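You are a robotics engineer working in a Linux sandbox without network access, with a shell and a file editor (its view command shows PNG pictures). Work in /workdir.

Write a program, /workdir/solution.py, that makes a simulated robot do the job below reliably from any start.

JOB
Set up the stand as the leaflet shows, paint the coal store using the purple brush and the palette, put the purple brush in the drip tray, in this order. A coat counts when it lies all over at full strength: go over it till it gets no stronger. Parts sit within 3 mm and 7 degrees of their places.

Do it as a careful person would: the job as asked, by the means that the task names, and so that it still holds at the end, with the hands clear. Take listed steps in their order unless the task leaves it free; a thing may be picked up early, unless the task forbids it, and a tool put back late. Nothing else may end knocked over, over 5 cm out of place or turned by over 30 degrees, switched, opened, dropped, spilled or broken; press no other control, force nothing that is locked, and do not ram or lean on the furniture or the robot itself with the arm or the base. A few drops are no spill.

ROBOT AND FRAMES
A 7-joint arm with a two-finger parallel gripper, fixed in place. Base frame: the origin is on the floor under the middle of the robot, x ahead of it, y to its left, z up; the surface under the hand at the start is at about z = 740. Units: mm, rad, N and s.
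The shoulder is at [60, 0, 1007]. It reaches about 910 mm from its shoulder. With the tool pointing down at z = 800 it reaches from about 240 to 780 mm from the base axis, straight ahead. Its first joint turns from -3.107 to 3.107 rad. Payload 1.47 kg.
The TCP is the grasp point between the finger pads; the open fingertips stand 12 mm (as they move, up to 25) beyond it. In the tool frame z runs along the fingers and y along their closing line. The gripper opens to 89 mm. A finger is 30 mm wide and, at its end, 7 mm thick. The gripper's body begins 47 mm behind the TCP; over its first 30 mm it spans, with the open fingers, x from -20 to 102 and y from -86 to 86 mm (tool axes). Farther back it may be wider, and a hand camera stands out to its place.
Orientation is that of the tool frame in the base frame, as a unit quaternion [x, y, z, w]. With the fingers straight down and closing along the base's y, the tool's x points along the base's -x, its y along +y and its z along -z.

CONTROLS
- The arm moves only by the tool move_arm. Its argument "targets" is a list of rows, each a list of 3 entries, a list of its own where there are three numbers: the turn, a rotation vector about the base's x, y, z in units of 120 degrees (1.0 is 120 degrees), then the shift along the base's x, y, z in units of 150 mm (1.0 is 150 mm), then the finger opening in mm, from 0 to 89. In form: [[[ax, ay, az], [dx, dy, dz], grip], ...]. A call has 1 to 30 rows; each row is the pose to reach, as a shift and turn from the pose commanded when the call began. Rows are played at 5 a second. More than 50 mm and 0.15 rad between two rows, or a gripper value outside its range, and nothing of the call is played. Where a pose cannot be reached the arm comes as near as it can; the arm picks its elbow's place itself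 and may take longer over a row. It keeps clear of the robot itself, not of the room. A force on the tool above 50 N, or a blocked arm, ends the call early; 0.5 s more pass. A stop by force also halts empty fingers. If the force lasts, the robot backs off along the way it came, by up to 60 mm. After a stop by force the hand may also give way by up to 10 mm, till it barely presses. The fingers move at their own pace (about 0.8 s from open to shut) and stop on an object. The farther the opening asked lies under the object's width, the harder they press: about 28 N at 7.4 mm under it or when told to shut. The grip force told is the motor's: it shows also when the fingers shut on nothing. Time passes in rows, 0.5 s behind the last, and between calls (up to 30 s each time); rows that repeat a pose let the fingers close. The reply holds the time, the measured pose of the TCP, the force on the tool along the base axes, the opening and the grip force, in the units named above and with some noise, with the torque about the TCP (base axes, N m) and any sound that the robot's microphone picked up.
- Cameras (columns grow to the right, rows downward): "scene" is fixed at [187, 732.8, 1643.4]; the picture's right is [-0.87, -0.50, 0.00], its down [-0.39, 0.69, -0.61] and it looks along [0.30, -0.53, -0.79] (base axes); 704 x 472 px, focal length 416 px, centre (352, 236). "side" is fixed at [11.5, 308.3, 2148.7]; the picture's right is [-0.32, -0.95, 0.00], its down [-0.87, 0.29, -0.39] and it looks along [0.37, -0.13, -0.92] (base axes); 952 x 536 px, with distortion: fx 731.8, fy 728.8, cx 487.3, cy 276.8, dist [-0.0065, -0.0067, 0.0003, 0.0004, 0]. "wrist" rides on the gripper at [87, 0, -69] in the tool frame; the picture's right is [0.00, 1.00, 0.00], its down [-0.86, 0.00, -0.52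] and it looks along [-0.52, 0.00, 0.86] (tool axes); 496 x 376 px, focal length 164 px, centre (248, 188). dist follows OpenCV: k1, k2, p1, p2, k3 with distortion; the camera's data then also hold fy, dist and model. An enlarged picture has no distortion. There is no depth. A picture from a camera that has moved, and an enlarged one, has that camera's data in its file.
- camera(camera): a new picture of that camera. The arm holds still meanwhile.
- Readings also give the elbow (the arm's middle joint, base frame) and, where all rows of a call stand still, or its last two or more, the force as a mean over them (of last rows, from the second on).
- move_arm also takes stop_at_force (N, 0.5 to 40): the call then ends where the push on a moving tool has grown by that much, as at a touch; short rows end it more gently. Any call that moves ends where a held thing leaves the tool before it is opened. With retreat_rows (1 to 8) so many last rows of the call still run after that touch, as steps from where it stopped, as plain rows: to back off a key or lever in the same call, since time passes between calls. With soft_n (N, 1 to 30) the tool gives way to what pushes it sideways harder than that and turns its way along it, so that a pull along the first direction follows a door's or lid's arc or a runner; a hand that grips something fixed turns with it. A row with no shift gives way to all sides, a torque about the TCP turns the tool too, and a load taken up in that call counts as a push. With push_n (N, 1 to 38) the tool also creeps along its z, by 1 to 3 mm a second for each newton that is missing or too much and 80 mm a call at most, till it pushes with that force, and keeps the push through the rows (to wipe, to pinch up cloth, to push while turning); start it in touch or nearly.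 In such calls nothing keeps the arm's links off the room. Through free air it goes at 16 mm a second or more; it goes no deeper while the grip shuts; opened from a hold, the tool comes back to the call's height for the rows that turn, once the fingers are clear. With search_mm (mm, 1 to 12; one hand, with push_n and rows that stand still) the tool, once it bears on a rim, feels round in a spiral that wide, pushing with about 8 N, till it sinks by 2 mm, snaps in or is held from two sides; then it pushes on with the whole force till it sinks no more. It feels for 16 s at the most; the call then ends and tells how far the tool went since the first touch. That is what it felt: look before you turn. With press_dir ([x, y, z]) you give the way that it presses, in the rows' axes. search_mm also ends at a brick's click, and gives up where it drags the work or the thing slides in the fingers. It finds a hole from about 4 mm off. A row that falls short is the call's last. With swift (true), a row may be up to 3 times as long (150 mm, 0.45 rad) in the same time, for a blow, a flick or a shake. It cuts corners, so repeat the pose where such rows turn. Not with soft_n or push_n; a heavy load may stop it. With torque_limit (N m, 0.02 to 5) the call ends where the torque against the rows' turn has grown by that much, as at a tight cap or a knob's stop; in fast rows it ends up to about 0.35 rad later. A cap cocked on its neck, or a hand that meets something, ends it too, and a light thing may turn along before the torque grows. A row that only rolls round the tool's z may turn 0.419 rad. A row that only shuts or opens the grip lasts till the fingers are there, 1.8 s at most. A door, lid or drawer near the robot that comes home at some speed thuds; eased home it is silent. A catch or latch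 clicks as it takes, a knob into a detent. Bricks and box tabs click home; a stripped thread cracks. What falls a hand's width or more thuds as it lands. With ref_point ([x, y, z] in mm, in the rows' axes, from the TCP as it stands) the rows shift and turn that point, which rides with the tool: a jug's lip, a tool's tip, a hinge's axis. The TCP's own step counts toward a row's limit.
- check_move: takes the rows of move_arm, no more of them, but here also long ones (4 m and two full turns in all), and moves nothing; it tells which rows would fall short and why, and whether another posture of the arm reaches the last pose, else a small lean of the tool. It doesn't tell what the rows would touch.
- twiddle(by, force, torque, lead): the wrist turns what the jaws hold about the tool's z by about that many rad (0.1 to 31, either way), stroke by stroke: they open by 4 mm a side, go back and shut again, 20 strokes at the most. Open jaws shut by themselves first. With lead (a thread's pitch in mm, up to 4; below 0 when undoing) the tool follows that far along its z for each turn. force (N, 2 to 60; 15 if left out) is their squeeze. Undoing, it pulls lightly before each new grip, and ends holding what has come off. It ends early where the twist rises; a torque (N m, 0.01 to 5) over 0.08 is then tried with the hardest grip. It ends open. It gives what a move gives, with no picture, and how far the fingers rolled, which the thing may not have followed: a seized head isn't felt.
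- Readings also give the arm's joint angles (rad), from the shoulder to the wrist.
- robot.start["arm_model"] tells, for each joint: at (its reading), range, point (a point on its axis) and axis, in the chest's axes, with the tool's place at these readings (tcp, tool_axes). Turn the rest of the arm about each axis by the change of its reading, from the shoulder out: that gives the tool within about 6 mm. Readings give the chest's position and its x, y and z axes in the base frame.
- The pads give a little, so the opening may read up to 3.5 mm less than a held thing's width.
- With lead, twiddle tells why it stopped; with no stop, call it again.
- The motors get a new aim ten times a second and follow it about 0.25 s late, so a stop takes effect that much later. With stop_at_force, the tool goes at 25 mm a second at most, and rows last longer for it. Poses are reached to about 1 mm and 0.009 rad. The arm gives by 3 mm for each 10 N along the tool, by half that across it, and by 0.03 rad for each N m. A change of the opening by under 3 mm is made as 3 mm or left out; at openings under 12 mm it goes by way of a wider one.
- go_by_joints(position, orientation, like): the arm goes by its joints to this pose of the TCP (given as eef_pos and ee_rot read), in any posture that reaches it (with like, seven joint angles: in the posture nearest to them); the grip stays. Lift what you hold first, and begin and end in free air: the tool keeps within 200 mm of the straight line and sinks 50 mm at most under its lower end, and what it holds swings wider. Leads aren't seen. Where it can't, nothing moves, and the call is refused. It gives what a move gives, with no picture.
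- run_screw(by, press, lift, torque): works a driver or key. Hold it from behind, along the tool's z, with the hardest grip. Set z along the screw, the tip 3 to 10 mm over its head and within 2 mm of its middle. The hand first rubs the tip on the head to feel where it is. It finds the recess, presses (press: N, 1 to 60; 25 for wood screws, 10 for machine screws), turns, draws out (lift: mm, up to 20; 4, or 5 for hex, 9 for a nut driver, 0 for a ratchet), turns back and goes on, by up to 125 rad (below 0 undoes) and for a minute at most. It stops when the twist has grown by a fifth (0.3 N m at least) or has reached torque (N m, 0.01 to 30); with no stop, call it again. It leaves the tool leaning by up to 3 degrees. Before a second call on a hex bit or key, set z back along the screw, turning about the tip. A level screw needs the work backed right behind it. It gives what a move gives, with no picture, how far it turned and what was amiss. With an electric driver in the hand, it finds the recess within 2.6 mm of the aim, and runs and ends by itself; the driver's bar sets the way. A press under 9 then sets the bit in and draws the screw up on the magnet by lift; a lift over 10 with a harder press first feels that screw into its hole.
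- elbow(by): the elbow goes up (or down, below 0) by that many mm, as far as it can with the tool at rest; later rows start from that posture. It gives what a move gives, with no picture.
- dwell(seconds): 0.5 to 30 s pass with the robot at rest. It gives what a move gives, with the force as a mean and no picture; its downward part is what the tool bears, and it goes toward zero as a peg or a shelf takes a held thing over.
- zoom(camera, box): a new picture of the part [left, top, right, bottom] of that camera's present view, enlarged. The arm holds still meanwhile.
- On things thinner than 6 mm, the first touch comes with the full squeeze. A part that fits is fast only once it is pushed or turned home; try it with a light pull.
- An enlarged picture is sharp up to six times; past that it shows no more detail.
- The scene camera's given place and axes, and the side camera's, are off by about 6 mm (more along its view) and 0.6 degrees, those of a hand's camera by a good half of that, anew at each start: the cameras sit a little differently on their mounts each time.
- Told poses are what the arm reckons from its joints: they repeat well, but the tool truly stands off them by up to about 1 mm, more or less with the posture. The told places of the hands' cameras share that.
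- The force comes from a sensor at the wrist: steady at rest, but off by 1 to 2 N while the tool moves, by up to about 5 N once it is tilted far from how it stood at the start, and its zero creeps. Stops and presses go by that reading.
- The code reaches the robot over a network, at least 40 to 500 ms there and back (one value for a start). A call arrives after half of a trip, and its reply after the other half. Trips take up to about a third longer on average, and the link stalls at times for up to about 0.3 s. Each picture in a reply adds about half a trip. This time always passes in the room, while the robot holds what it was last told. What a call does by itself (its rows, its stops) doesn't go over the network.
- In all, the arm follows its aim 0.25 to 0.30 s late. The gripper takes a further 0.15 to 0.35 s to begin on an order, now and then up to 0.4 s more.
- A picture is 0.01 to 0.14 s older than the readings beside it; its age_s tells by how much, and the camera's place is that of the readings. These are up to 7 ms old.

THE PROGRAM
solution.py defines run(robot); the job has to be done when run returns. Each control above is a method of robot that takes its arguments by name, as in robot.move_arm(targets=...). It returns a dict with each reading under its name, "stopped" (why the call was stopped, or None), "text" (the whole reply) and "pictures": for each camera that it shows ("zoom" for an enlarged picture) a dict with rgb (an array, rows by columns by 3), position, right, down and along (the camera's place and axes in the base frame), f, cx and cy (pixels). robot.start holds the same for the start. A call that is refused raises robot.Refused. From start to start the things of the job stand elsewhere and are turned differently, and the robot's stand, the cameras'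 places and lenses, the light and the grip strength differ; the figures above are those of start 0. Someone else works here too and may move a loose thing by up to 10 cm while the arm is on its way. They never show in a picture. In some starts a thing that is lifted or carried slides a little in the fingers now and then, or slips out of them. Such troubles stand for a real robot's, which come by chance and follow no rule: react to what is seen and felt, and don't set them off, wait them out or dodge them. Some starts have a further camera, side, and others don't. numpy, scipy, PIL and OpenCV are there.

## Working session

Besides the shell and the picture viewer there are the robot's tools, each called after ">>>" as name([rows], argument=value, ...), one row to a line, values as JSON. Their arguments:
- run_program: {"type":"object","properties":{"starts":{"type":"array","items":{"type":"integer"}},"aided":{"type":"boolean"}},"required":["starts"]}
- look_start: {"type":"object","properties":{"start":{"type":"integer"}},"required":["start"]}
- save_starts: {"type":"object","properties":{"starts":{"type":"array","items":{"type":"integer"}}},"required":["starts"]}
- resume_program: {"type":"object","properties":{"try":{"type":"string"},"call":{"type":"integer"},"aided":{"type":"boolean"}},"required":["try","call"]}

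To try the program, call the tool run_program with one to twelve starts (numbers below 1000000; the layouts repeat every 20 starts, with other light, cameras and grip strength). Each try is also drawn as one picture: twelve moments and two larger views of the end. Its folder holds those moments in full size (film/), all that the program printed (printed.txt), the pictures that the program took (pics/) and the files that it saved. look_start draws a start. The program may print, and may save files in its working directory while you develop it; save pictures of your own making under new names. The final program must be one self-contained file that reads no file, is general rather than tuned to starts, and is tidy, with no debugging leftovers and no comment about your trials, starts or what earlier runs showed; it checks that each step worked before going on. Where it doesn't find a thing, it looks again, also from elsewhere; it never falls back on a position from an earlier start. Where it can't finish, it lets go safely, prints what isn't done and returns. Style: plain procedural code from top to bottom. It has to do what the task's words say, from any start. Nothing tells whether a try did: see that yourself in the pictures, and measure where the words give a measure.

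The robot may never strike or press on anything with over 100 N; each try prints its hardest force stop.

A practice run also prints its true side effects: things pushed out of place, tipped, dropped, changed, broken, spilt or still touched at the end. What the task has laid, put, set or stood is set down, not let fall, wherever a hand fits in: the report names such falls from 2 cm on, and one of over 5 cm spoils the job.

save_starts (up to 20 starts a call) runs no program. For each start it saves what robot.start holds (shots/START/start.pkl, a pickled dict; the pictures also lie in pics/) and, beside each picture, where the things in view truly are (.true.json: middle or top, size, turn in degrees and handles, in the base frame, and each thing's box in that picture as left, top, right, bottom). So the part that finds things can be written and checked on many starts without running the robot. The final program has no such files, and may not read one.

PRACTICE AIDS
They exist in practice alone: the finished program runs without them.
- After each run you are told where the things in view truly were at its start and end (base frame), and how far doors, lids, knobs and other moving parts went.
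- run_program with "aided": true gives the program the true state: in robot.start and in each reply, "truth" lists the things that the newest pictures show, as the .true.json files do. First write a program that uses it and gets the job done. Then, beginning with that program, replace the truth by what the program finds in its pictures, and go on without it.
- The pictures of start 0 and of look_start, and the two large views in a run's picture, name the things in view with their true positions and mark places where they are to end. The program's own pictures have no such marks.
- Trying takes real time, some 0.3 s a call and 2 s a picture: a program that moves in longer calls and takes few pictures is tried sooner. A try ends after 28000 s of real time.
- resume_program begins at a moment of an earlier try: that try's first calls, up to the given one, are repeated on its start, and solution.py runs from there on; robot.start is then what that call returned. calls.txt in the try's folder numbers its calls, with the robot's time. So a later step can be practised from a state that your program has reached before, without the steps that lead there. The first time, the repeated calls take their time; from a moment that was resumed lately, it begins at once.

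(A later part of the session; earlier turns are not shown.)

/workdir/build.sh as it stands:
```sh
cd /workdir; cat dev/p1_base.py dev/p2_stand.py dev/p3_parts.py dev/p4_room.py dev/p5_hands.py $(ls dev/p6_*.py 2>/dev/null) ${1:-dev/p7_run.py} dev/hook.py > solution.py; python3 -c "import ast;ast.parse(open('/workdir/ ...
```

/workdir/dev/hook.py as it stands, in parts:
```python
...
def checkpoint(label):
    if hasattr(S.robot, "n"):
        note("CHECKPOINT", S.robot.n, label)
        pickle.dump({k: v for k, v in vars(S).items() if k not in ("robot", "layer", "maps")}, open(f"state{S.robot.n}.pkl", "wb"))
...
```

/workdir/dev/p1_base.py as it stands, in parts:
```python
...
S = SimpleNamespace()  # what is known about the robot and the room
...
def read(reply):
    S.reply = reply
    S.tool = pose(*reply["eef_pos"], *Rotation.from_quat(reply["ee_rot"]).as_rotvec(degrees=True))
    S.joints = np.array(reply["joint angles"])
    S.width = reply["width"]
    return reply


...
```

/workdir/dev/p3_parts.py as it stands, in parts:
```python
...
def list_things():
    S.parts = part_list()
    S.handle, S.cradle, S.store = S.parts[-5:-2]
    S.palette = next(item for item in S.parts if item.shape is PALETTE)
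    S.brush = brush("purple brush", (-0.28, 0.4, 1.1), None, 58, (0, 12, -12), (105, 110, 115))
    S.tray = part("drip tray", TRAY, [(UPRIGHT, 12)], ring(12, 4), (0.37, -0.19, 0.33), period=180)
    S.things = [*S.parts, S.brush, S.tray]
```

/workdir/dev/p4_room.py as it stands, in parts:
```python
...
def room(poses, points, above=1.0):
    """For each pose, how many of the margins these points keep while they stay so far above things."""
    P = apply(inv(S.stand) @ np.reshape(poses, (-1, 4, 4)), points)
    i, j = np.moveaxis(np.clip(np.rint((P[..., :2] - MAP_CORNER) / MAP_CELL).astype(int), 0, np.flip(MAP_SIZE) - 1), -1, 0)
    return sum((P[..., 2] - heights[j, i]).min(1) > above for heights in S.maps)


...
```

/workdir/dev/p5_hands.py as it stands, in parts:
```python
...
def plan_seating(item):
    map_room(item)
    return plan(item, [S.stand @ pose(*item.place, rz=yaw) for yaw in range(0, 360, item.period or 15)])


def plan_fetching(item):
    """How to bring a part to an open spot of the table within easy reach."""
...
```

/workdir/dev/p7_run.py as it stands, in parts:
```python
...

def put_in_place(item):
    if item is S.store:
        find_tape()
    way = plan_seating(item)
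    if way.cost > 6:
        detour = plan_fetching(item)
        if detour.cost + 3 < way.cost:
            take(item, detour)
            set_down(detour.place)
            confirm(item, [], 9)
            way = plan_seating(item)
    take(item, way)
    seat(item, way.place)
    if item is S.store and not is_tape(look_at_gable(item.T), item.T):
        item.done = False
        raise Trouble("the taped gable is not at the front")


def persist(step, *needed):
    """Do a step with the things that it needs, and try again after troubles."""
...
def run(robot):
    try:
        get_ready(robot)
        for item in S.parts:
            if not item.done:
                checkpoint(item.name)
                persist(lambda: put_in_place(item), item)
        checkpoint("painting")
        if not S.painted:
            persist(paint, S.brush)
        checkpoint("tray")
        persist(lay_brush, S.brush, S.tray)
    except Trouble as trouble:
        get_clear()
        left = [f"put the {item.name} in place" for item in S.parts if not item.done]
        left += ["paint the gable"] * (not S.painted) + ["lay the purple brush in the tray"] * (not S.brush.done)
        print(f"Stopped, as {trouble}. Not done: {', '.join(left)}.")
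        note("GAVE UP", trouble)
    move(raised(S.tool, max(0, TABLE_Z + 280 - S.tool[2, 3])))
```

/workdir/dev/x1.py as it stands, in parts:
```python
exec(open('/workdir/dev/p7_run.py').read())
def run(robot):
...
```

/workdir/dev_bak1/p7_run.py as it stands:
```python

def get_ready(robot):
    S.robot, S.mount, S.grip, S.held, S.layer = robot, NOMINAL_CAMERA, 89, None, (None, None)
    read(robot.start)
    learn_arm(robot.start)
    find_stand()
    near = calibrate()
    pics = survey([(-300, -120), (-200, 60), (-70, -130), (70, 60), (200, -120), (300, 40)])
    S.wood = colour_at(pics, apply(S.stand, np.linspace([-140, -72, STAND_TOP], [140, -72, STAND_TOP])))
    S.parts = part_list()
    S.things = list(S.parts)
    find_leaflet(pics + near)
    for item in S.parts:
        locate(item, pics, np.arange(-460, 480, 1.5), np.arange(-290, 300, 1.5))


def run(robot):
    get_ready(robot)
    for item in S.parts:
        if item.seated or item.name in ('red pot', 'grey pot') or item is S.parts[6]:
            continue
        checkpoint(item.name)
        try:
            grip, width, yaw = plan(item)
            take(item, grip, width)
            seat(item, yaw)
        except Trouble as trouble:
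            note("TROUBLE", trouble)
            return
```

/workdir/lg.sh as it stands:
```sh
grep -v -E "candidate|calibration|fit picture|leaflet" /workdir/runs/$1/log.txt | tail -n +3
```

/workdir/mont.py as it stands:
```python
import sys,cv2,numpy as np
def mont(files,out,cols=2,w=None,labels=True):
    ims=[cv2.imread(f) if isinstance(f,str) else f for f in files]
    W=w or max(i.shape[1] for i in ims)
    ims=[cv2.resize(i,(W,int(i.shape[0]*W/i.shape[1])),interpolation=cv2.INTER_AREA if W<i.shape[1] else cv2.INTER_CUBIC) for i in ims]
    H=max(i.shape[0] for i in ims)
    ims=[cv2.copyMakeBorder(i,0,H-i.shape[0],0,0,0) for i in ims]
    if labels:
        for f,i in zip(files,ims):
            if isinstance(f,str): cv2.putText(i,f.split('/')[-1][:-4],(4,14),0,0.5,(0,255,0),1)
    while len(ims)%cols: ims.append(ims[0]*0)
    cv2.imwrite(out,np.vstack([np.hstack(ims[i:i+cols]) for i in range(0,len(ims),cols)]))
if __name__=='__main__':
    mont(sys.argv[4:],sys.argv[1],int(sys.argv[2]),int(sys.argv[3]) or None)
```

```bash
cd /workdir; python3 - <<'EOF'
def sub(p,a,b):
    p='/workdir/dev/'+p; s=open(p).read(); assert a in s,(p,a); open(p,'w').write(s.replace(a,b))
sub('p3_parts.py',"""    S.handle, S.cradle, S.store = S.parts[-5:-2]
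""","""    S.steps = [S.parts[a:b] for a, b in ((0, 4), (4, 10), (10, 11), (11, 12), (12, 14))]
    S.handle, S.cradle, S.store = S.parts[-5:-2]
""")
sub('p7_run.py',"""def put_in_place(item):""",'''def next_part(left):
    """Within a step the order is free: a part that is hard to get at waits till others have made room."""
    efforts = []
    for item in left:
        effort = 0 if len(left) == 1 else 7 if item.T is None else plan_seating(item).cost
        efforts.append(effort if effort <= 7 else min(effort, plan_fetching(item).cost))
        if efforts[-1] < 7:
            break
    return left[np.argmin(efforts)]


def put_in_place(item):''')
sub('p7_run.py',"""        for item in S.parts:
            if not item.done:
                checkpoint(item.name)
                persist(lambda: put_in_place(item), item)
""","""        for step in S.steps:
            while left := [item for item in step if not item.done]:
                item = next_part(left)
                checkpoint(item.name)
                persist(lambda: put_in_place(item), item)
""")
EOF
sh build.sh; python3 --version
```

```text
Python 3.13.15
```

>>> run_program(starts=[1,2,3,4,6,7,8,9,11,15,16,18], aided=true)

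```text
start 1: the program ran to its end; ended at 730 s after 504 calls; force stops 0; side effects: none; picture: runs/025_start1/film.png
truly, at the start (base frame, mm): stubby brown paint pot middle [650.0, 268.0, 775.0], turned -124.0 degrees; stubby red paint pot middle [284.0, 281.0, 775.0], turned 112.0 degrees; stubby cream paint pot middle [319.0, 144.0, 775.0], turned -90.0 degrees; stubby grey paint pot middle [384.0, 419.0, 775.0], turned -91.0 degrees; thimble cup middle [647.0, -29.0, 753.0], turned -117.0 degrees; thimble cup middle [761.0, 19.0, 753.0], turned -8.0 degrees; brush washing beaker middle [365.0, 330.0, 764.0], turned 171.0 degrees; dabbing sponge middle [243.0, 229.0, 755.0], turned -38.0 degrees; wooden painting handle middle [645.0, 51.0, 768.0], turned 129.0 degrees; model cradle middle [838.0, 165.0, 747.0], turned 163.0 degrees; coal store middle [700.0, -71.0, 774.0], turned -141.0 degrees; palette middle [728.0, 88.0, 749.0], turned 170.0 degrees; red round brush middle [361.0, 180.0, 756.0], turned 46.0 degrees; red round brush middle [390.0, 209.0, 756.0], turned 46.0 degrees; purple brush middle [536.0, 64.0, 756.0], turned 46.0 degrees; drip tray top [506.0, 8.0, 744.0], turned -43.0 degrees
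truly, at the end (base frame, mm): stubby brown paint pot middle [521.0, 316.0, 783.0], turned 41.0 degrees; stubby red paint pot middle [563.0, 274.0, 783.0], turned 36.0 degrees; stubby cream paint pot middle [606.0, 231.0, 783.0], turned -120.0 degrees; stubby grey paint pot middle [648.0, 189.0, 783.0], turned -166.0 degrees; thimble cup middle [421.0, 267.0, 767.0], turned -42.0 degrees; thimble cup middle [453.0, 299.0, 767.0], turned 20.0 degrees; brush washing beaker middle [484.0, 238.0, 776.0], turned 96.0 degrees; dabbing sponge middle [490.0, 347.0, 769.0], turned 136.0 degrees; wooden painting handle middle [518.0, 186.0, 773.0], turned 135.0 degrees; model cradle middle [518.0, 186.0, 800.0], turned -45.0 degrees; coal store middle [700.0, -71.0, 774.0], turned -141.0 degrees; palette middle [570.0, 151.0, 765.0], turned 135.0 degrees; red round brush middle [361.0, 180.0, 756.0], turned 46.0 degrees; red round brush middle [390.0, 209.0, 756.0], turned 46.0 degrees; purple brush middle [536.0, 64.0, 756.0], turned 46.0 degrees; drip tray top [506.0, 8.0, 744.0], turned -43.0 degrees
Stopped, as the coal store is not where it was. Not done: put the coal store in place, put the red brush in place, put the red brush in place, paint the gable, lay the purple brush in the tray.

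start 2: the program ran to its end; ended at 833 s after 517 calls; force stops 0; side effects: none; picture: runs/025_start2/film.png
truly, at the start (base frame, mm): stubby brown paint pot middle [81.0, 481.0, 775.0], turned 65.0 degrees; stubby red paint pot middle [46.0, 420.0, 775.0], turned -116.0 degrees; stubby cream paint pot middle [207.0, 517.0, 775.0], turned 138.0 degrees; stubby grey paint pot middle [356.0, 568.0, 775.0], turned 35.0 degrees; thimble cup middle [463.0, 82.0, 753.0], turned -43.0 degrees; thimble cup middle [488.0, -12.0, 753.0], turned -146.0 degrees; brush washing beaker middle [159.0, 442.0, 764.0], turned 148.0 degrees; dabbing sponge middle [306.0, 647.0, 755.0], turned 4.0 degrees; wooden painting handle middle [507.0, 162.0, 768.0], turned -33.0 degrees; model cradle middle [630.0, 193.0, 747.0], turned 38.0 degrees; coal store middle [752.0, 287.0, 774.0], turned -127.0 degrees; palette middle [539.0, 93.0, 749.0], turned -63.0 degrees; red round brush middle [219.0, 321.0, 756.0], turned 46.0 degrees; red round brush middle [249.0, 351.0, 756.0], turned 46.0 degrees; purple brush middle [395.0, 205.0, 756.0], turned 46.0 degrees; drip tray top [340.0, 173.0, 744.0], turned -40.0 degrees
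truly, at the end (base frame, mm): stubby brown paint pot middle [380.0, 458.0, 783.0], turned 35.0 degrees; stubby red paint pot middle [422.0, 415.0, 783.0], turned -87.0 degrees; stubby cream paint pot middle [465.0, 372.0, 783.0], turned 33.0 degrees; stubby grey paint pot middle [507.0, 330.0, 783.0], turned -85.0 degrees; thimble cup middle [279.0, 408.0, 767.0], turned 3.0 degrees; thimble cup middle [312.0, 441.0, 767.0], turned -102.0 degrees; brush washing beaker middle [341.0, 379.0, 776.0], turned 111.0 degrees; dabbing sponge middle [349.0, 489.0, 769.0], turned -45.0 degrees; wooden painting handle middle [377.0, 328.0, 773.0], turned -46.0 degrees; model cradle middle [377.0, 328.0, 800.0], turned 134.0 degrees; coal store middle [752.0, 287.0, 774.0], turned -127.0 degrees; palette middle [429.0, 292.0, 765.0], turned -45.0 degrees; red round brush middle [219.0, 321.0, 756.0], turned 46.0 degrees; red round brush middle [249.0, 351.0, 756.0], turned 46.0 degrees; purple brush middle [395.0, 205.0, 756.0], turned 46.0 degrees; drip tray top [340.0, 173.0, 744.0], turned -40.0 degrees
Stopped, as the coal store is not where it was. Not done: put the coal store in place, put the red brush in place, put the red brush in place, paint the gable, lay the purple brush in the tray.

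start 3: the program ran to its end; ended at 718 s after 487 calls; force stops 0; side effects: none; picture: runs/025_start3/film.png
truly, at the start (base frame, mm): stubby brown paint pot middle [168.0, 593.0, 775.0], turned -88.0 degrees; stubby red paint pot middle [277.0, 342.0, 775.0], turned 70.0 degrees; stubby cream paint pot middle [233.0, 538.0, 775.0], turned 135.0 degrees; stubby grey paint pot middle [150.0, 490.0, 775.0], turned 137.0 degrees; thimble cup middle [531.0, 148.0, 753.0], turned -62.0 degrees; thimble cup middle [650.0, 326.0, 753.0], turned 27.0 degrees; brush washing beaker middle [334.0, 624.0, 764.0], turned -27.0 degrees; dabbing sponge middle [379.0, 702.0, 755.0], turned 177.0 degrees; wooden painting handle middle [643.0, 171.0, 768.0], turned 139.0 degrees; model cradle middle [586.0, 257.0, 747.0], turned -152.0 degrees; coal store middle [710.0, 247.0, 774.0], turned -25.0 degrees; palette middle [573.0, 100.0, 749.0], turned -69.0 degrees; red round brush middle [290.0, 392.0, 756.0], turned 46.0 degrees; red round brush middle [320.0, 422.0, 756.0], turned 46.0 degrees; purple brush middle [465.0, 276.0, 756.0], turned 46.0 degrees; drip tray top [413.0, 239.0, 744.0], turned -45.0 degrees
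truly, at the end (base frame, mm): stubby brown paint pot middle [450.0, 529.0, 783.0], turned -103.0 degrees; stubby red paint pot middle [493.0, 486.0, 783.0], turned 145.0 degrees; stubby cream paint pot middle [536.0, 443.0, 783.0], turned 29.0 degrees; stubby grey paint pot middle [578.0, 401.0, 783.0], turned 32.0 degrees; thimble cup middle [383.0, 511.0, 767.0], turned 28.0 degrees; thimble cup middle [350.0, 478.0, 767.0], turned 133.0 degrees; brush washing beaker middle [413.0, 451.0, 776.0], turned -26.0 degrees; dabbing sponge middle [419.0, 560.0, 769.0], turned -45.0 degrees; wooden painting handle middle [448.0, 398.0, 773.0], turned -135.0 degrees; model cradle middle [448.0, 398.0, 800.0], turned 135.0 degrees; coal store middle [710.0, 247.0, 774.0], turned -25.0 degrees; palette middle [500.0, 363.0, 765.0], turned -45.0 degrees; red round brush middle [290.0, 392.0, 756.0], turned 46.0 degrees; red round brush middle [320.0, 422.0, 756.0], turned 46.0 degrees; purple brush middle [465.0, 276.0, 756.0], turned 46.0 degrees; drip tray top [413.0, 239.0, 744.0], turned -45.0 degrees
Stopped, as the coal store is not where it was. Not done: put the coal store in place, put the red brush in place, put the red brush in place, paint the gable, lay the purple brush in the tray.

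start 4: the program ran to its end; ended at 743 s after 460 calls; force stops 0; side effects: none; picture: runs/025_start4/film.png
truly, at the start (base frame, mm): stubby brown paint pot middle [471.0, 637.0, 775.0], turned -86.0 degrees; stubby red paint pot middle [193.0, 477.0, 775.0], turned 67.0 degrees; stubby cream paint pot middle [350.0, 581.0, 775.0], turned -139.0 degrees; stubby grey paint pot middle [223.0, 414.0, 775.0], turned 114.0 degrees; thimble cup middle [574.0, 134.0, 753.0], turned 20.0 degrees; thimble cup middle [559.0, 17.0, 753.0], turned 162.0 degrees; brush washing beaker middle [317.0, 500.0, 764.0], turned -38.0 degrees; dabbing sponge middle [130.0, 511.0, 755.0], turned -46.0 degrees; wooden painting handle middle [742.0, 213.0, 768.0], turned 22.0 degrees; model cradle middle [696.0, 132.0, 747.0], turned 139.0 degrees; coal store middle [650.0, 236.0, 774.0], turned -76.0 degrees; palette middle [621.0, 53.0, 749.0], turned -45.0 degrees; red round brush middle [290.0, 321.0, 756.0], turned 46.0 degrees; red round brush middle [320.0, 351.0, 756.0], turned 46.0 degrees; purple brush middle [465.0, 205.0, 756.0], turned 46.0 degrees; drip tray top [464.0, 119.0, 744.0], turned -52.0 degrees
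truly, at the end (base frame, mm): stubby brown paint pot middle [450.0, 458.0, 783.0], turned -161.0 degrees; stubby red paint pot middle [493.0, 415.0, 783.0], turned -68.0 degrees; stubby cream paint pot middle [535.0, 372.0, 783.0], turned 131.0 degrees; stubby grey paint pot middle [577.0, 330.0, 783.0], turned 9.0 degrees; thimble cup middle [350.0, 408.0, 767.0], turned 65.0 degrees; thimble cup middle [382.0, 441.0, 767.0], turned -153.0 degrees; brush washing beaker middle [412.0, 380.0, 776.0], turned -83.0 degrees; dabbing sponge middle [420.0, 489.0, 769.0], turned -45.0 degrees; wooden painting handle middle [448.0, 327.0, 773.0], turned -45.0 degrees; model cradle middle [448.0, 327.0, 800.0], turned 135.0 degrees; coal store middle [650.0, 236.0, 774.0], turned -76.0 degrees; palette middle [500.0, 292.0, 765.0], turned -45.0 degrees; red round brush middle [290.0, 321.0, 756.0], turned 46.0 degrees; red round brush middle [320.0, 351.0, 756.0], turned 46.0 degrees; purple brush middle [465.0, 205.0, 756.0], turned 46.0 degrees; drip tray top [464.0, 119.0, 744.0], turned -52.0 degrees
Stopped, as the coal store is not where it was. Not done: put the coal store in place, put the red brush in place, put the red brush in place, paint the gable, lay the purple brush in the tray.

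start 6: the program ran to its end; ended at 698 s after 471 calls; force stops 0; side effects: none; picture: runs/025_start6/film.png
truly, at the start (base frame, mm): stubby brown paint pot middle [195.0, 406.0, 775.0], turned -95.0 degrees; stubby red paint pot middle [596.0, 333.0, 775.0], turned 61.0 degrees; stubby cream paint pot middle [117.0, 407.0, 775.0], turned -135.0 degrees; stubby grey paint pot middle [451.0, 536.0, 775.0], turned 16.0 degrees; thimble cup middle [280.0, 198.0, 753.0], turned 80.0 degrees; thimble cup middle [606.0, 131.0, 753.0], turned 73.0 degrees; brush washing beaker middle [271.0, 454.0, 764.0], turned 136.0 degrees; dabbing sponge middle [397.0, 504.0, 755.0], turned -171.0 degrees; wooden painting handle middle [520.0, 7.0, 768.0], turned -70.0 degrees; model cradle middle [712.0, 112.0, 747.0], turned 46.0 degrees; coal store middle [675.0, 224.0, 774.0], turned -28.0 degrees; palette middle [584.0, -30.0, 749.0], turned 81.0 degrees; red round brush middle [290.0, 250.0, 756.0], turned 46.0 degrees; red round brush middle [320.0, 280.0, 756.0], turned 46.0 degrees; purple brush middle [465.0, 134.0, 756.0], turned 46.0 degrees; drip tray top [414.0, 102.0, 744.0], turned -45.0 degrees
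truly, at the end (base frame, mm): stubby brown paint pot middle [451.0, 386.0, 783.0], turned -95.0 degrees; stubby red paint pot middle [493.0, 344.0, 783.0], turned 151.0 degrees; stubby cream paint pot middle [535.0, 301.0, 783.0], turned 106.0 degrees; stubby grey paint pot middle [578.0, 259.0, 783.0], turned 166.0 degrees; thimble cup middle [382.0, 370.0, 767.0], turned 80.0 degrees; thimble cup middle [350.0, 337.0, 767.0], turned 148.0 degrees; brush washing beaker middle [412.0, 309.0, 776.0], turned 107.0 degrees; dabbing sponge middle [419.0, 418.0, 769.0], turned -45.0 degrees; wooden painting handle middle [448.0, 256.0, 773.0], turned 45.0 degrees; model cradle middle [448.0, 256.0, 800.0], turned -45.0 degrees; coal store middle [657.0, 127.0, 774.0], turned -28.0 degrees; palette middle [500.0, 221.0, 765.0], turned 135.0 degrees; red round brush middle [290.0, 250.0, 756.0], turned 46.0 degrees; red round brush middle [320.0, 280.0, 756.0], turned 46.0 degrees; purple brush middle [465.0, 134.0, 756.0], turned 46.0 degrees; drip tray top [414.0, 102.0, 744.0], turned -45.0 degrees
Stopped, as the coal store was not found. Not done: put the coal store in place, put the red brush in place, put the red brush in place, paint the gable, lay the purple brush in the tray.

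start 7: the program ran to its end; ended at 523 s after 335 calls; force stops 0; side effects: none; picture: runs/025_start7/film.png
truly, at the start (base frame, mm): stubby brown paint pot middle [117.0, 367.0, 775.0], turned 33.0 degrees; stubby red paint pot middle [181.0, 390.0, 775.0], turned 132.0 degrees; stubby cream paint pot middle [263.0, 531.0, 775.0], turned 179.0 degrees; stubby grey paint pot middle [320.0, 489.0, 775.0], turned 29.0 degrees; thimble cup middle [532.0, 78.0, 753.0], turned -102.0 degrees; thimble cup middle [487.0, 21.0, 753.0], turned -27.0 degrees; brush washing beaker middle [106.0, 487.0, 764.0], turned 39.0 degrees; dabbing sponge middle [56.0, 454.0, 755.0], turned 172.0 degrees; wooden painting handle middle [552.0, 142.0, 768.0], turned 98.0 degrees; model cradle middle [676.0, 134.0, 747.0], turned 12.0 degrees; coal store middle [740.0, 309.0, 774.0], turned -41.0 degrees; palette middle [622.0, 53.0, 749.0], turned -63.0 degrees; red round brush middle [255.0, 286.0, 756.0], turned 46.0 degrees; red round brush middle [284.0, 315.0, 756.0], turned 46.0 degrees; purple brush middle [430.0, 170.0, 756.0], turned 46.0 degrees; drip tray top [385.0, 112.0, 744.0], turned -47.0 degrees
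truly, at the end (base frame, mm): stubby brown paint pot middle [415.0, 422.0, 783.0], turned 78.0 degrees; stubby red paint pot middle [457.0, 379.0, 783.0], turned -18.0 degrees; stubby cream paint pot middle [499.0, 337.0, 783.0], turned 29.0 degrees; stubby grey paint pot middle [542.0, 295.0, 783.0], turned -121.0 degrees; thimble cup middle [156.0, 378.0, 754.0], turned 81.0 degrees; thimble cup middle [487.0, 21.0, 753.0], turned -27.0 degrees; brush washing beaker middle [106.0, 487.0, 764.0], turned 39.0 degrees; dabbing sponge middle [384.0, 454.0, 769.0], turned 135.0 degrees; wooden painting handle middle [552.0, 142.0, 768.0], turned 98.0 degrees; model cradle middle [676.0, 134.0, 747.0], turned 12.0 degrees; coal store middle [740.0, 309.0, 774.0], turned -41.0 degrees; palette middle [622.0, 53.0, 749.0], turned -63.0 degrees; red round brush middle [255.0, 286.0, 756.0], turned 46.0 degrees; red round brush middle [284.0, 315.0, 756.0], turned 46.0 degrees; purple brush middle [430.0, 170.0, 756.0], turned 46.0 degrees; drip tray top [385.0, 112.0, 744.0], turned -47.0 degrees
Stopped, as the thimble cup is not where it was. Not done: put the thimble cup in place, put the thimble cup in place, put the palette in place, put the beaker in place, put the handle in place, put the cradle in place, put the coal store in place, put the red brush in place, put the red brush in place, paint the gable, lay the purple brush in the tray.

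start 8: the program ran to its end; ended at 662 s after 467 calls; force stops 0; side effects: none; picture: runs/025_start8/film.png
truly, at the start (base frame, mm): stubby brown paint pot middle [551.0, 465.0, 775.0], turned 46.0 degrees; stubby red paint pot middle [454.0, 541.0, 775.0], turned 14.0 degrees; stubby cream paint pot middle [440.0, 476.0, 775.0], turned 61.0 degrees; stubby grey paint pot middle [316.0, 615.0, 775.0], turned 30.0 degrees; thimble cup middle [300.0, 47.0, 753.0], turned -97.0 degrees; thimble cup middle [351.0, -11.0, 753.0], turned -130.0 degrees; brush washing beaker middle [327.0, 513.0, 764.0], turned -162.0 degrees; dabbing sponge middle [512.0, 562.0, 755.0], turned 53.0 degrees; wooden painting handle middle [592.0, 211.0, 768.0], turned -21.0 degrees; model cradle middle [444.0, 40.0, 747.0], turned -100.0 degrees; coal store middle [599.0, 7.0, 774.0], turned 41.0 degrees; palette middle [499.0, -54.0, 749.0], turned 36.0 degrees; red round brush middle [332.0, 372.0, 756.0], turned 1.0 degrees; red round brush middle [374.0, 372.0, 756.0], turned 1.0 degrees; purple brush middle [374.0, 166.0, 756.0], turned 1.0 degrees; drip tray top [320.0, 179.0, 744.0], turned -90.0 degrees
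truly, at the end (base frame, mm): stubby brown paint pot middle [542.0, 355.0, 783.0], turned 1.0 degrees; stubby red paint pot middle [541.0, 295.0, 783.0], turned 29.0 degrees; stubby cream paint pot middle [542.0, 235.0, 783.0], turned -43.0 degrees; stubby grey paint pot middle [542.0, 175.0, 783.0], turned 15.0 degrees; thimble cup middle [436.0, 391.0, 767.0], turned -141.0 degrees; thimble cup middle [482.0, 391.0, 767.0], turned -130.0 degrees; brush washing beaker middle [460.0, 327.0, 776.0], turned 168.0 degrees; dabbing sponge middle [541.0, 399.0, 769.0], turned 90.0 degrees; wooden painting handle middle [448.0, 266.0, 773.0], turned -90.0 degrees; model cradle middle [447.0, 266.0, 800.0], turned -90.0 degrees; coal store middle [599.0, 7.0, 774.0], turned 41.0 degrees; palette middle [459.0, 203.0, 765.0], turned 90.0 degrees; red round brush middle [332.0, 372.0, 756.0], turned 1.0 degrees; red round brush middle [374.0, 372.0, 756.0], turned 1.0 degrees; purple brush middle [374.0, 166.0, 756.0], turned 1.0 degrees; drip tray top [320.0, 179.0, 744.0], turned -90.0 degrees
Stopped, as the coal store is not where it was. Not done: put the coal store in place, put the red brush in place, put the red brush in place, paint the gable, lay the purple brush in the tray.

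start 9: the program ran to its end; ended at 610 s after 428 calls; force stops 0; side effects: none; picture: runs/025_start9/film.png
truly, at the start (base frame, mm): stubby brown paint pot middle [421.0, 436.0, 775.0], turned 22.0 degrees; stubby red paint pot middle [319.0, 563.0, 775.0], turned -104.0 degrees; stubby cream paint pot middle [356.0, 481.0, 775.0], turned -3.0 degrees; stubby grey paint pot middle [539.0, 521.0, 775.0], turned 75.0 degrees; thimble cup middle [302.0, -15.0, 753.0], turned 139.0 degrees; thimble cup middle [397.0, 58.0, 753.0], turned 168.0 degrees; brush washing beaker middle [416.0, 559.0, 764.0], turned -162.0 degrees; dabbing sponge middle [634.0, 450.0, 755.0], turned 174.0 degrees; wooden painting handle middle [605.0, 268.0, 768.0], turned -129.0 degrees; model cradle middle [486.0, 7.0, 747.0], turned -20.0 degrees; coal store middle [702.0, -17.0, 774.0], turned -4.0 degrees; palette middle [400.0, -51.0, 749.0], turned 0.0 degrees; red round brush middle [332.0, 372.0, 756.0], turned 1.0 degrees; red round brush middle [374.0, 372.0, 756.0], turned 1.0 degrees; purple brush middle [374.0, 166.0, 756.0], turned 1.0 degrees; drip tray top [314.0, 175.0, 744.0], turned -96.0 degrees
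truly, at the end (base frame, mm): stubby brown paint pot middle [542.0, 356.0, 783.0], turned 52.0 degrees; stubby red paint pot middle [542.0, 295.0, 783.0], turned -108.0 degrees; stubby cream paint pot middle [542.0, 236.0, 783.0], turned -33.0 degrees; stubby grey paint pot middle [542.0, 175.0, 783.0], turned 105.0 degrees; thimble cup middle [436.0, 391.0, 767.0], turned 154.0 degrees; thimble cup middle [482.0, 391.0, 767.0], turned -132.0 degrees; brush washing beaker middle [460.0, 327.0, 776.0], turned 164.0 degrees; dabbing sponge middle [542.0, 400.0, 769.0], turned 90.0 degrees; wooden painting handle middle [448.0, 266.0, 773.0], turned -179.0 degrees; model cradle middle [448.0, 266.0, 800.0], turned 91.0 degrees; coal store middle [702.0, -17.0, 774.0], turned -4.0 degrees; palette middle [460.0, 203.0, 765.0], turned 90.0 degrees; red round brush middle [332.0, 372.0, 756.0], turned 1.0 degrees; red round brush middle [374.0, 372.0, 756.0], turned 1.0 degrees; purple brush middle [374.0, 166.0, 756.0], turned 1.0 degrees; drip tray top [314.0, 175.0, 744.0], turned -96.0 degrees
Stopped, as the coal store is not where it was. Not done: put the coal store in place, put the red brush in place, put the red brush in place, paint the gable, lay the purple brush in the tray.

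start 11: the program ran to its end; ended at 1198 s after 682 calls; force stops 0; side effects: none; picture: runs/025_start11/film.png
truly, at the start (base frame, mm): stubby brown paint pot middle [377.0, 597.0, 775.0], turned 80.0 degrees; stubby red paint pot middle [664.0, 595.0, 775.0], turned 73.0 degrees; stubby cream paint pot middle [293.0, 599.0, 775.0], turned -132.0 degrees; stubby grey paint pot middle [561.0, 570.0, 775.0], turned -135.0 degrees; thimble cup middle [584.0, 56.0, 753.0], turned -5.0 degrees; thimble cup middle [356.0, 141.0, 753.0], turned -95.0 degrees; brush washing beaker middle [270.0, 471.0, 764.0], turned 135.0 degrees; dabbing sponge middle [485.0, 637.0, 755.0], turned 30.0 degrees; wooden painting handle middle [634.0, 295.0, 768.0], turned 17.0 degrees; model cradle middle [461.0, 70.0, 747.0], turned 137.0 degrees; coal store middle [615.0, 130.0, 774.0], turned 62.0 degrees; palette middle [459.0, 178.0, 749.0], turned 123.0 degrees; red round brush middle [332.0, 472.0, 756.0], turned 1.0 degrees; red round brush middle [374.0, 472.0, 756.0], turned 1.0 degrees; purple brush middle [374.0, 266.0, 756.0], turned 1.0 degrees; drip tray top [306.0, 277.0, 744.0], turned -96.0 degrees
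truly, at the end (base frame, mm): stubby brown paint pot middle [542.0, 456.0, 783.0], turned 65.0 degrees; stubby red paint pot middle [542.0, 395.0, 783.0], turned 175.0 degrees; stubby cream paint pot middle [542.0, 335.0, 783.0], turned -177.0 degrees; stubby grey paint pot middle [542.0, 276.0, 783.0], turned -104.0 degrees; thimble cup middle [482.0, 491.0, 767.0], turned -50.0 degrees; thimble cup middle [436.0, 491.0, 767.0], turned -95.0 degrees; brush washing beaker middle [460.0, 427.0, 776.0], turned -165.0 degrees; dabbing sponge middle [542.0, 499.0, 769.0], turned 90.0 degrees; wooden painting handle middle [448.0, 365.0, 773.0], turned -90.0 degrees; model cradle middle [448.0, 365.0, 800.0], turned -90.0 degrees; coal store middle [615.0, 130.0, 774.0], turned 62.0 degrees; palette middle [460.0, 303.0, 765.0], turned -90.0 degrees; red round brush middle [332.0, 472.0, 756.0], turned 1.0 degrees; red round brush middle [374.0, 472.0, 756.0], turned 1.0 degrees; purple brush middle [374.0, 266.0, 756.0], turned 1.0 degrees; drip tray top [306.0, 277.0, 744.0], turned -96.0 degrees
Stopped, as the coal store was not found. Not done: put the coal store in place, put the red brush in place, put the red brush in place, paint the gable, lay the purple brush in the tray.

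start 15: the program ran to its end; ended at 774 s after 497 calls; force stops 0; side effects: none; picture: runs/025_start15/film.png
truly, at the start (base frame, mm): stubby brown paint pot middle [403.0, 288.0, 775.0], turned 139.0 degrees; stubby red paint pot middle [325.0, 371.0, 775.0], turned -42.0 degrees; stubby cream paint pot middle [394.0, 530.0, 775.0], turned -64.0 degrees; stubby grey paint pot middle [450.0, 492.0, 775.0], turned -168.0 degrees; thimble cup middle [788.0, 276.0, 753.0], turned 93.0 degrees; thimble cup middle [662.0, -10.0, 753.0], turned -15.0 degrees; brush washing beaker middle [436.0, 588.0, 764.0], turned -48.0 degrees; dabbing sponge middle [311.0, 473.0, 755.0], turned -66.0 degrees; wooden painting handle middle [696.0, 430.0, 768.0], turned 165.0 degrees; model cradle middle [794.0, 173.0, 747.0], turned -42.0 degrees; coal store middle [874.0, 334.0, 774.0], turned -35.0 degrees; palette middle [702.0, 65.0, 749.0], turned 110.0 degrees; red round brush middle [431.0, 321.0, 756.0], turned 46.0 degrees; red round brush middle [461.0, 351.0, 756.0], turned 46.0 degrees; purple brush middle [607.0, 205.0, 756.0], turned 46.0 degrees; drip tray top [541.0, 168.0, 744.0], turned -47.0 degrees
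truly, at the end (base frame, mm): stubby brown paint pot middle [592.0, 458.0, 783.0], turned 78.0 degrees; stubby red paint pot middle [635.0, 415.0, 783.0], turned -91.0 degrees; stubby cream paint pot middle [677.0, 372.0, 783.0], turned -94.0 degrees; stubby grey paint pot middle [719.0, 330.0, 783.0], turned 161.0 degrees; thimble cup middle [491.0, 408.0, 767.0], turned 76.0 degrees; thimble cup middle [524.0, 441.0, 767.0], turned -4.0 degrees; brush washing beaker middle [554.0, 379.0, 776.0], turned -132.0 degrees; dabbing sponge middle [561.0, 488.0, 769.0], turned 135.0 degrees; wooden painting handle middle [589.0, 327.0, 773.0], turned -135.0 degrees; model cradle middle [589.0, 328.0, 800.0], turned -46.0 degrees; coal store middle [874.0, 334.0, 774.0], turned -35.0 degrees; palette middle [641.0, 292.0, 765.0], turned 135.0 degrees; red round brush middle [431.0, 321.0, 756.0], turned 46.0 degrees; red round brush middle [461.0, 351.0, 756.0], turned 46.0 degrees; purple brush middle [607.0, 205.0, 756.0], turned 46.0 degrees; drip tray top [541.0, 168.0, 744.0], turned -47.0 degrees
Stopped, as the coal store is not where it was. Not done: put the coal store in place, put the red brush in place, put the red brush in place, paint the gable, lay the purple brush in the tray.

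start 16: the program ran to its end; ended at 1300 s after 626 calls; force stops 0; side effects: none; picture: runs/025_start16/film.png
truly, at the start (base frame, mm): stubby brown paint pot middle [230.0, 609.0, 775.0], turned 42.0 degrees; stubby red paint pot middle [558.0, 329.0, 775.0], turned -5.0 degrees; stubby cream paint pot middle [372.0, 655.0, 775.0], turned 94.0 degrees; stubby grey paint pot middle [301.0, 668.0, 775.0], turned -57.0 degrees; thimble cup middle [327.0, 136.0, 753.0], turned -103.0 degrees; thimble cup middle [384.0, 213.0, 753.0], turned 9.0 degrees; brush washing beaker middle [269.0, 737.0, 764.0], turned 85.0 degrees; dabbing sponge middle [552.0, 408.0, 755.0], turned -12.0 degrees; wooden painting handle middle [448.0, 192.0, 768.0], turned -123.0 degrees; model cradle middle [496.0, 97.0, 747.0], turned -63.0 degrees; coal store middle [525.0, 193.0, 774.0], turned 79.0 degrees; palette middle [263.0, 121.0, 749.0], turned -90.0 degrees; red round brush middle [282.0, 522.0, 756.0], turned 1.0 degrees; red round brush middle [324.0, 522.0, 756.0], turned 1.0 degrees; purple brush middle [324.0, 316.0, 756.0], turned 1.0 degrees; drip tray top [267.0, 334.0, 744.0], turned -84.0 degrees
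truly, at the end (base frame, mm): stubby brown paint pot middle [492.0, 505.0, 783.0], turned 11.0 degrees; stubby red paint pot middle [491.0, 445.0, 783.0], turned -95.0 degrees; stubby cream paint pot middle [492.0, 386.0, 783.0], turned 169.0 degrees; stubby grey paint pot middle [492.0, 325.0, 783.0], turned -72.0 degrees; thimble cup middle [386.0, 541.0, 767.0], turned -88.0 degrees; thimble cup middle [432.0, 541.0, 767.0], turned -21.0 degrees; brush washing beaker middle [410.0, 477.0, 776.0], turned 115.0 degrees; dabbing sponge middle [492.0, 549.0, 769.0], turned 91.0 degrees; wooden painting handle middle [398.0, 415.0, 773.0], turned -2.0 degrees; model cradle middle [398.0, 415.0, 800.0], turned 88.0 degrees; coal store middle [399.0, 416.0, 837.0], turned -92.0 degrees; palette middle [410.0, 354.0, 765.0], turned -90.0 degrees; red round brush middle [394.0, 285.0, 819.0], turned 176.0 degrees; red round brush middle [450.0, 285.0, 819.0], turned 130.0 degrees; purple brush middle [268.0, 335.0, 749.0], turned 4.0 degrees; drip tray top [269.0, 335.0, 744.0], turned -85.0 degrees

start 18: the program ran to its end; ended at 725 s after 464 calls; force stops 0; side effects: none; picture: runs/025_start18/film.png
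truly, at the start (base frame, mm): stubby brown paint pot middle [130.0, 414.0, 775.0], turned -132.0 degrees; stubby red paint pot middle [321.0, 509.0, 775.0], turned -162.0 degrees; stubby cream paint pot middle [265.0, 203.0, 775.0], turned 36.0 degrees; stubby grey paint pot middle [482.0, 611.0, 775.0], turned 34.0 degrees; thimble cup middle [667.0, 162.0, 753.0], turned 106.0 degrees; thimble cup middle [471.0, 17.0, 753.0], turned -108.0 degrees; brush washing beaker middle [221.0, 495.0, 764.0], turned -46.0 degrees; dabbing sponge middle [211.0, 391.0, 755.0], turned 119.0 degrees; wooden painting handle middle [597.0, 177.0, 768.0], turned -98.0 degrees; model cradle middle [644.0, 67.0, 747.0], turned -113.0 degrees; coal store middle [654.0, 259.0, 774.0], turned -148.0 degrees; palette middle [518.0, 70.0, 749.0], turned 161.0 degrees; red round brush middle [255.0, 286.0, 756.0], turned 46.0 degrees; red round brush middle [284.0, 315.0, 756.0], turned 46.0 degrees; purple brush middle [430.0, 170.0, 756.0], turned 46.0 degrees; drip tray top [389.0, 138.0, 744.0], turned -43.0 degrees
truly, at the end (base frame, mm): stubby brown paint pot middle [415.0, 423.0, 783.0], turned -165.0 degrees; stubby red paint pot middle [457.0, 380.0, 783.0], turned 108.0 degrees; stubby cream paint pot middle [499.0, 337.0, 783.0], turned -69.0 degrees; stubby grey paint pot middle [542.0, 295.0, 783.0], turned -162.0 degrees; thimble cup middle [315.0, 373.0, 767.0], turned 168.0 degrees; thimble cup middle [348.0, 405.0, 767.0], turned -93.0 degrees; brush washing beaker middle [376.0, 344.0, 776.0], turned -109.0 degrees; dabbing sponge middle [384.0, 453.0, 769.0], turned 135.0 degrees; wooden painting handle middle [413.0, 292.0, 773.0], turned -45.0 degrees;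 model cradle middle [413.0, 292.0, 800.0], turned 135.0 degrees; coal store middle [659.0, 262.0, 774.0], turned -148.0 degrees; palette middle [464.0, 256.0, 765.0], turned 135.0 degrees; red round brush middle [255.0, 286.0, 756.0], turned 46.0 degrees; red round brush middle [284.0, 315.0, 756.0], turned 46.0 degrees; purple brush middle [430.0, 170.0, 756.0], turned 46.0 degrees; drip tray top [389.0, 138.0, 744.0], turned -43.0 degrees
Stopped, as the coal store is not where it was. Not done: put the coal store in place, put the red brush in place, put the red brush in place, paint the gable, lay the purple brush in the tray.
```

```bash
cd /workdir; for s in 1 8 6; do echo "=== $s"; sh lg.sh 025_start$s | grep -v -E "pressed|free |here" | sed -n '/CHECKPOINT.*coal store/,$p' | cut -c1-150 | head -9; done; echo; for r in runs/025_*; do echo $r $(grep TROUBLE $r/log.txt | cut -d' ' -f3- | uniq -c | tr '\n' ';'); done; python3 mont.py tmp_m.png 3 600 $(ls runs/025_start1/*store.jpg | sed -n '1,3p') $(ls runs/025_start8/*store.jpg | sed -n '1,3p')
```

```text
=== 1
[563.5] CHECKPOINT 320 coal store
[567.4] travel 9 rows, height 72.25 joints [-0.14  0.55 -0.18  1.74  0.43  1.09  0.76] planned [-0.31  0.55  0.01  1.74  0.33  1.06  0.82]
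[567.4] confirm coal store 0.39 [ 4.24 -6.14  0.26] [ 0.    0.   -0.09]
[567.4] tape? [-0.46 -0.18  0.38]
[567.4] plan coal store 1.03 tilt 0.0 at [ 0.  0. 45.] width 60 place [ -0. -44.  63.] -0.0
[573.0] travel 10 rows, height 72.2 joints [ 0.02  0.72 -0.18  1.39  0.14  1.05  0.73] planned [-0.11  0.71 -0.    1.38 -0.    1.05  0.81]
[573.0] confirm coal store 0.27 [-6.82  5.01 -0.05] [ 0.    0.   -1.17]
[601.7] TROUBLE the coal store was not found
[641.6] travel 13 rows, height 72.16 joints [-0.14  0.56 -0.18  1.75  0.44  1.08  0.76] planned [-0.31  0.55  0.01  1.75  0.33  1.06  0.82]
=== 8
[465.3] CHECKPOINT 254 coal store
[502.2] travel 18 rows, height 77.03 joints [-0.15  0.3  -0.01  2.17  0.58  0.63  1.46] planned [-0.18  0.3   0.02  2.17  0.57  0.62  1.47]
[502.2] confirm coal store 0.32 [0.34 0.58 0.24] [ 0.    0.   -4.71]
[532.2] TROUBLE the coal store was not found
[563.7] TROUBLE the coal store was not found
[607.5] travel 17 rows, height 84.75 joints [ 0.58 -0.57 -0.15  3.   -0.13  0.71 -1.54] planned [ 0.46 -0.57 -0.    3.   -0.    0.7  -1.64]
[607.5] confirm coal store 0.37 [-0.21  2.9  -0.15] [ 0.    0.   -0.29]
[607.5] tape? [-0.77 -0.1   0.34]
[607.5] plan coal store 11.74 tilt 0.0 at [-0.  0. 45.] width 49 place [  0. -44.  63.] 0.0
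=== 6
[496.1] CHECKPOINT 258 coal store
[532.0] travel 10 rows, height 80.45 joints [ 0.18  0.57 -0.04  1.68  0.33  1.13  0.76] planned [0.14 0.57 0.01 1.68 0.3  1.12 0.77]
[532.0] confirm coal store 0.59 [-0.02 -0.8   0.37] [0.   0.   1.06]
[532.0] tape? [-0.98  0.07 -1.62]
[532.0] plan coal store 1.26 tilt 0.0 at [ 0.  0. 45.] width 60 place [  0. -44.  63.] -0.0
[537.4] travel 9 rows, height 80.1 joints [ 0.38  0.76 -0.05  1.3   0.04  1.09  0.81] planned [0.35 0.76 0.   1.3  0.   1.09 0.83]
[537.4] confirm coal store 0.14 [-3.71 -4.48  0.11] [ 0.    0.   -8.59]
[580.3] travel 15 rows, height 80.28 joints [ 0.18  0.38  0.16  2.02 -0.56  0.85 -1.12] planned [ 0.34  0.37 -0.02  2.03 -0.47  0.83 -1.17]
[580.3] confirm coal store 0.48 [-1.76  2.21 -0.93] [0.   0.   2.66]

runs/025_start1 1 the cradle slipped out of the fingers; 1 the coal store is not where it was; 1 the coal store was not found; 3 the coal store is not where it was;
runs/025_start11 3 there is no free way for the hand; 1 the handle is not where it was; 2 the coal store is not where it was; 3 the coal store was not found;
runs/025_start15 1 the red pot slipped out of the fingers; 1 the coal store is not where it was; 2 the coal store was not found; 2 the coal store is not where it was;
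runs/025_start16 1 the palette slipped out of the fingers; 1 the coal store is not where it was; 1 the coal store was not found;
runs/025_start18 2 the coal store is not where it was; 1 the coal store was not found; 1 the coal store is not between the fingers; 1 the coal store is not where it was;
runs/025_start2 1 the beaker slipped out of the fingers; 1 the coal store is not where it was; 1 the coal store was not found; 3 the coal store is not where it was;
runs/025_start3 3 the coal store was not found; 2 the coal store is not where it was;
runs/025_start4 4 the coal store was not found; 1 the coal store is not where it was;
runs/025_start6 2 the coal store is not where it was; 3 the coal store was not found;
runs/025_start7 1 the thimble cup slipped out of the fingers; 4 the thimble cup is not where it was;
runs/025_start8 1 the coal store is not where it was; 2 the coal store was not found; 2 the coal store is not where it was;
runs/025_start9 1 the coal store is not where it was; 3 the coal store was not found; 1 the coal store is not where it was;
```

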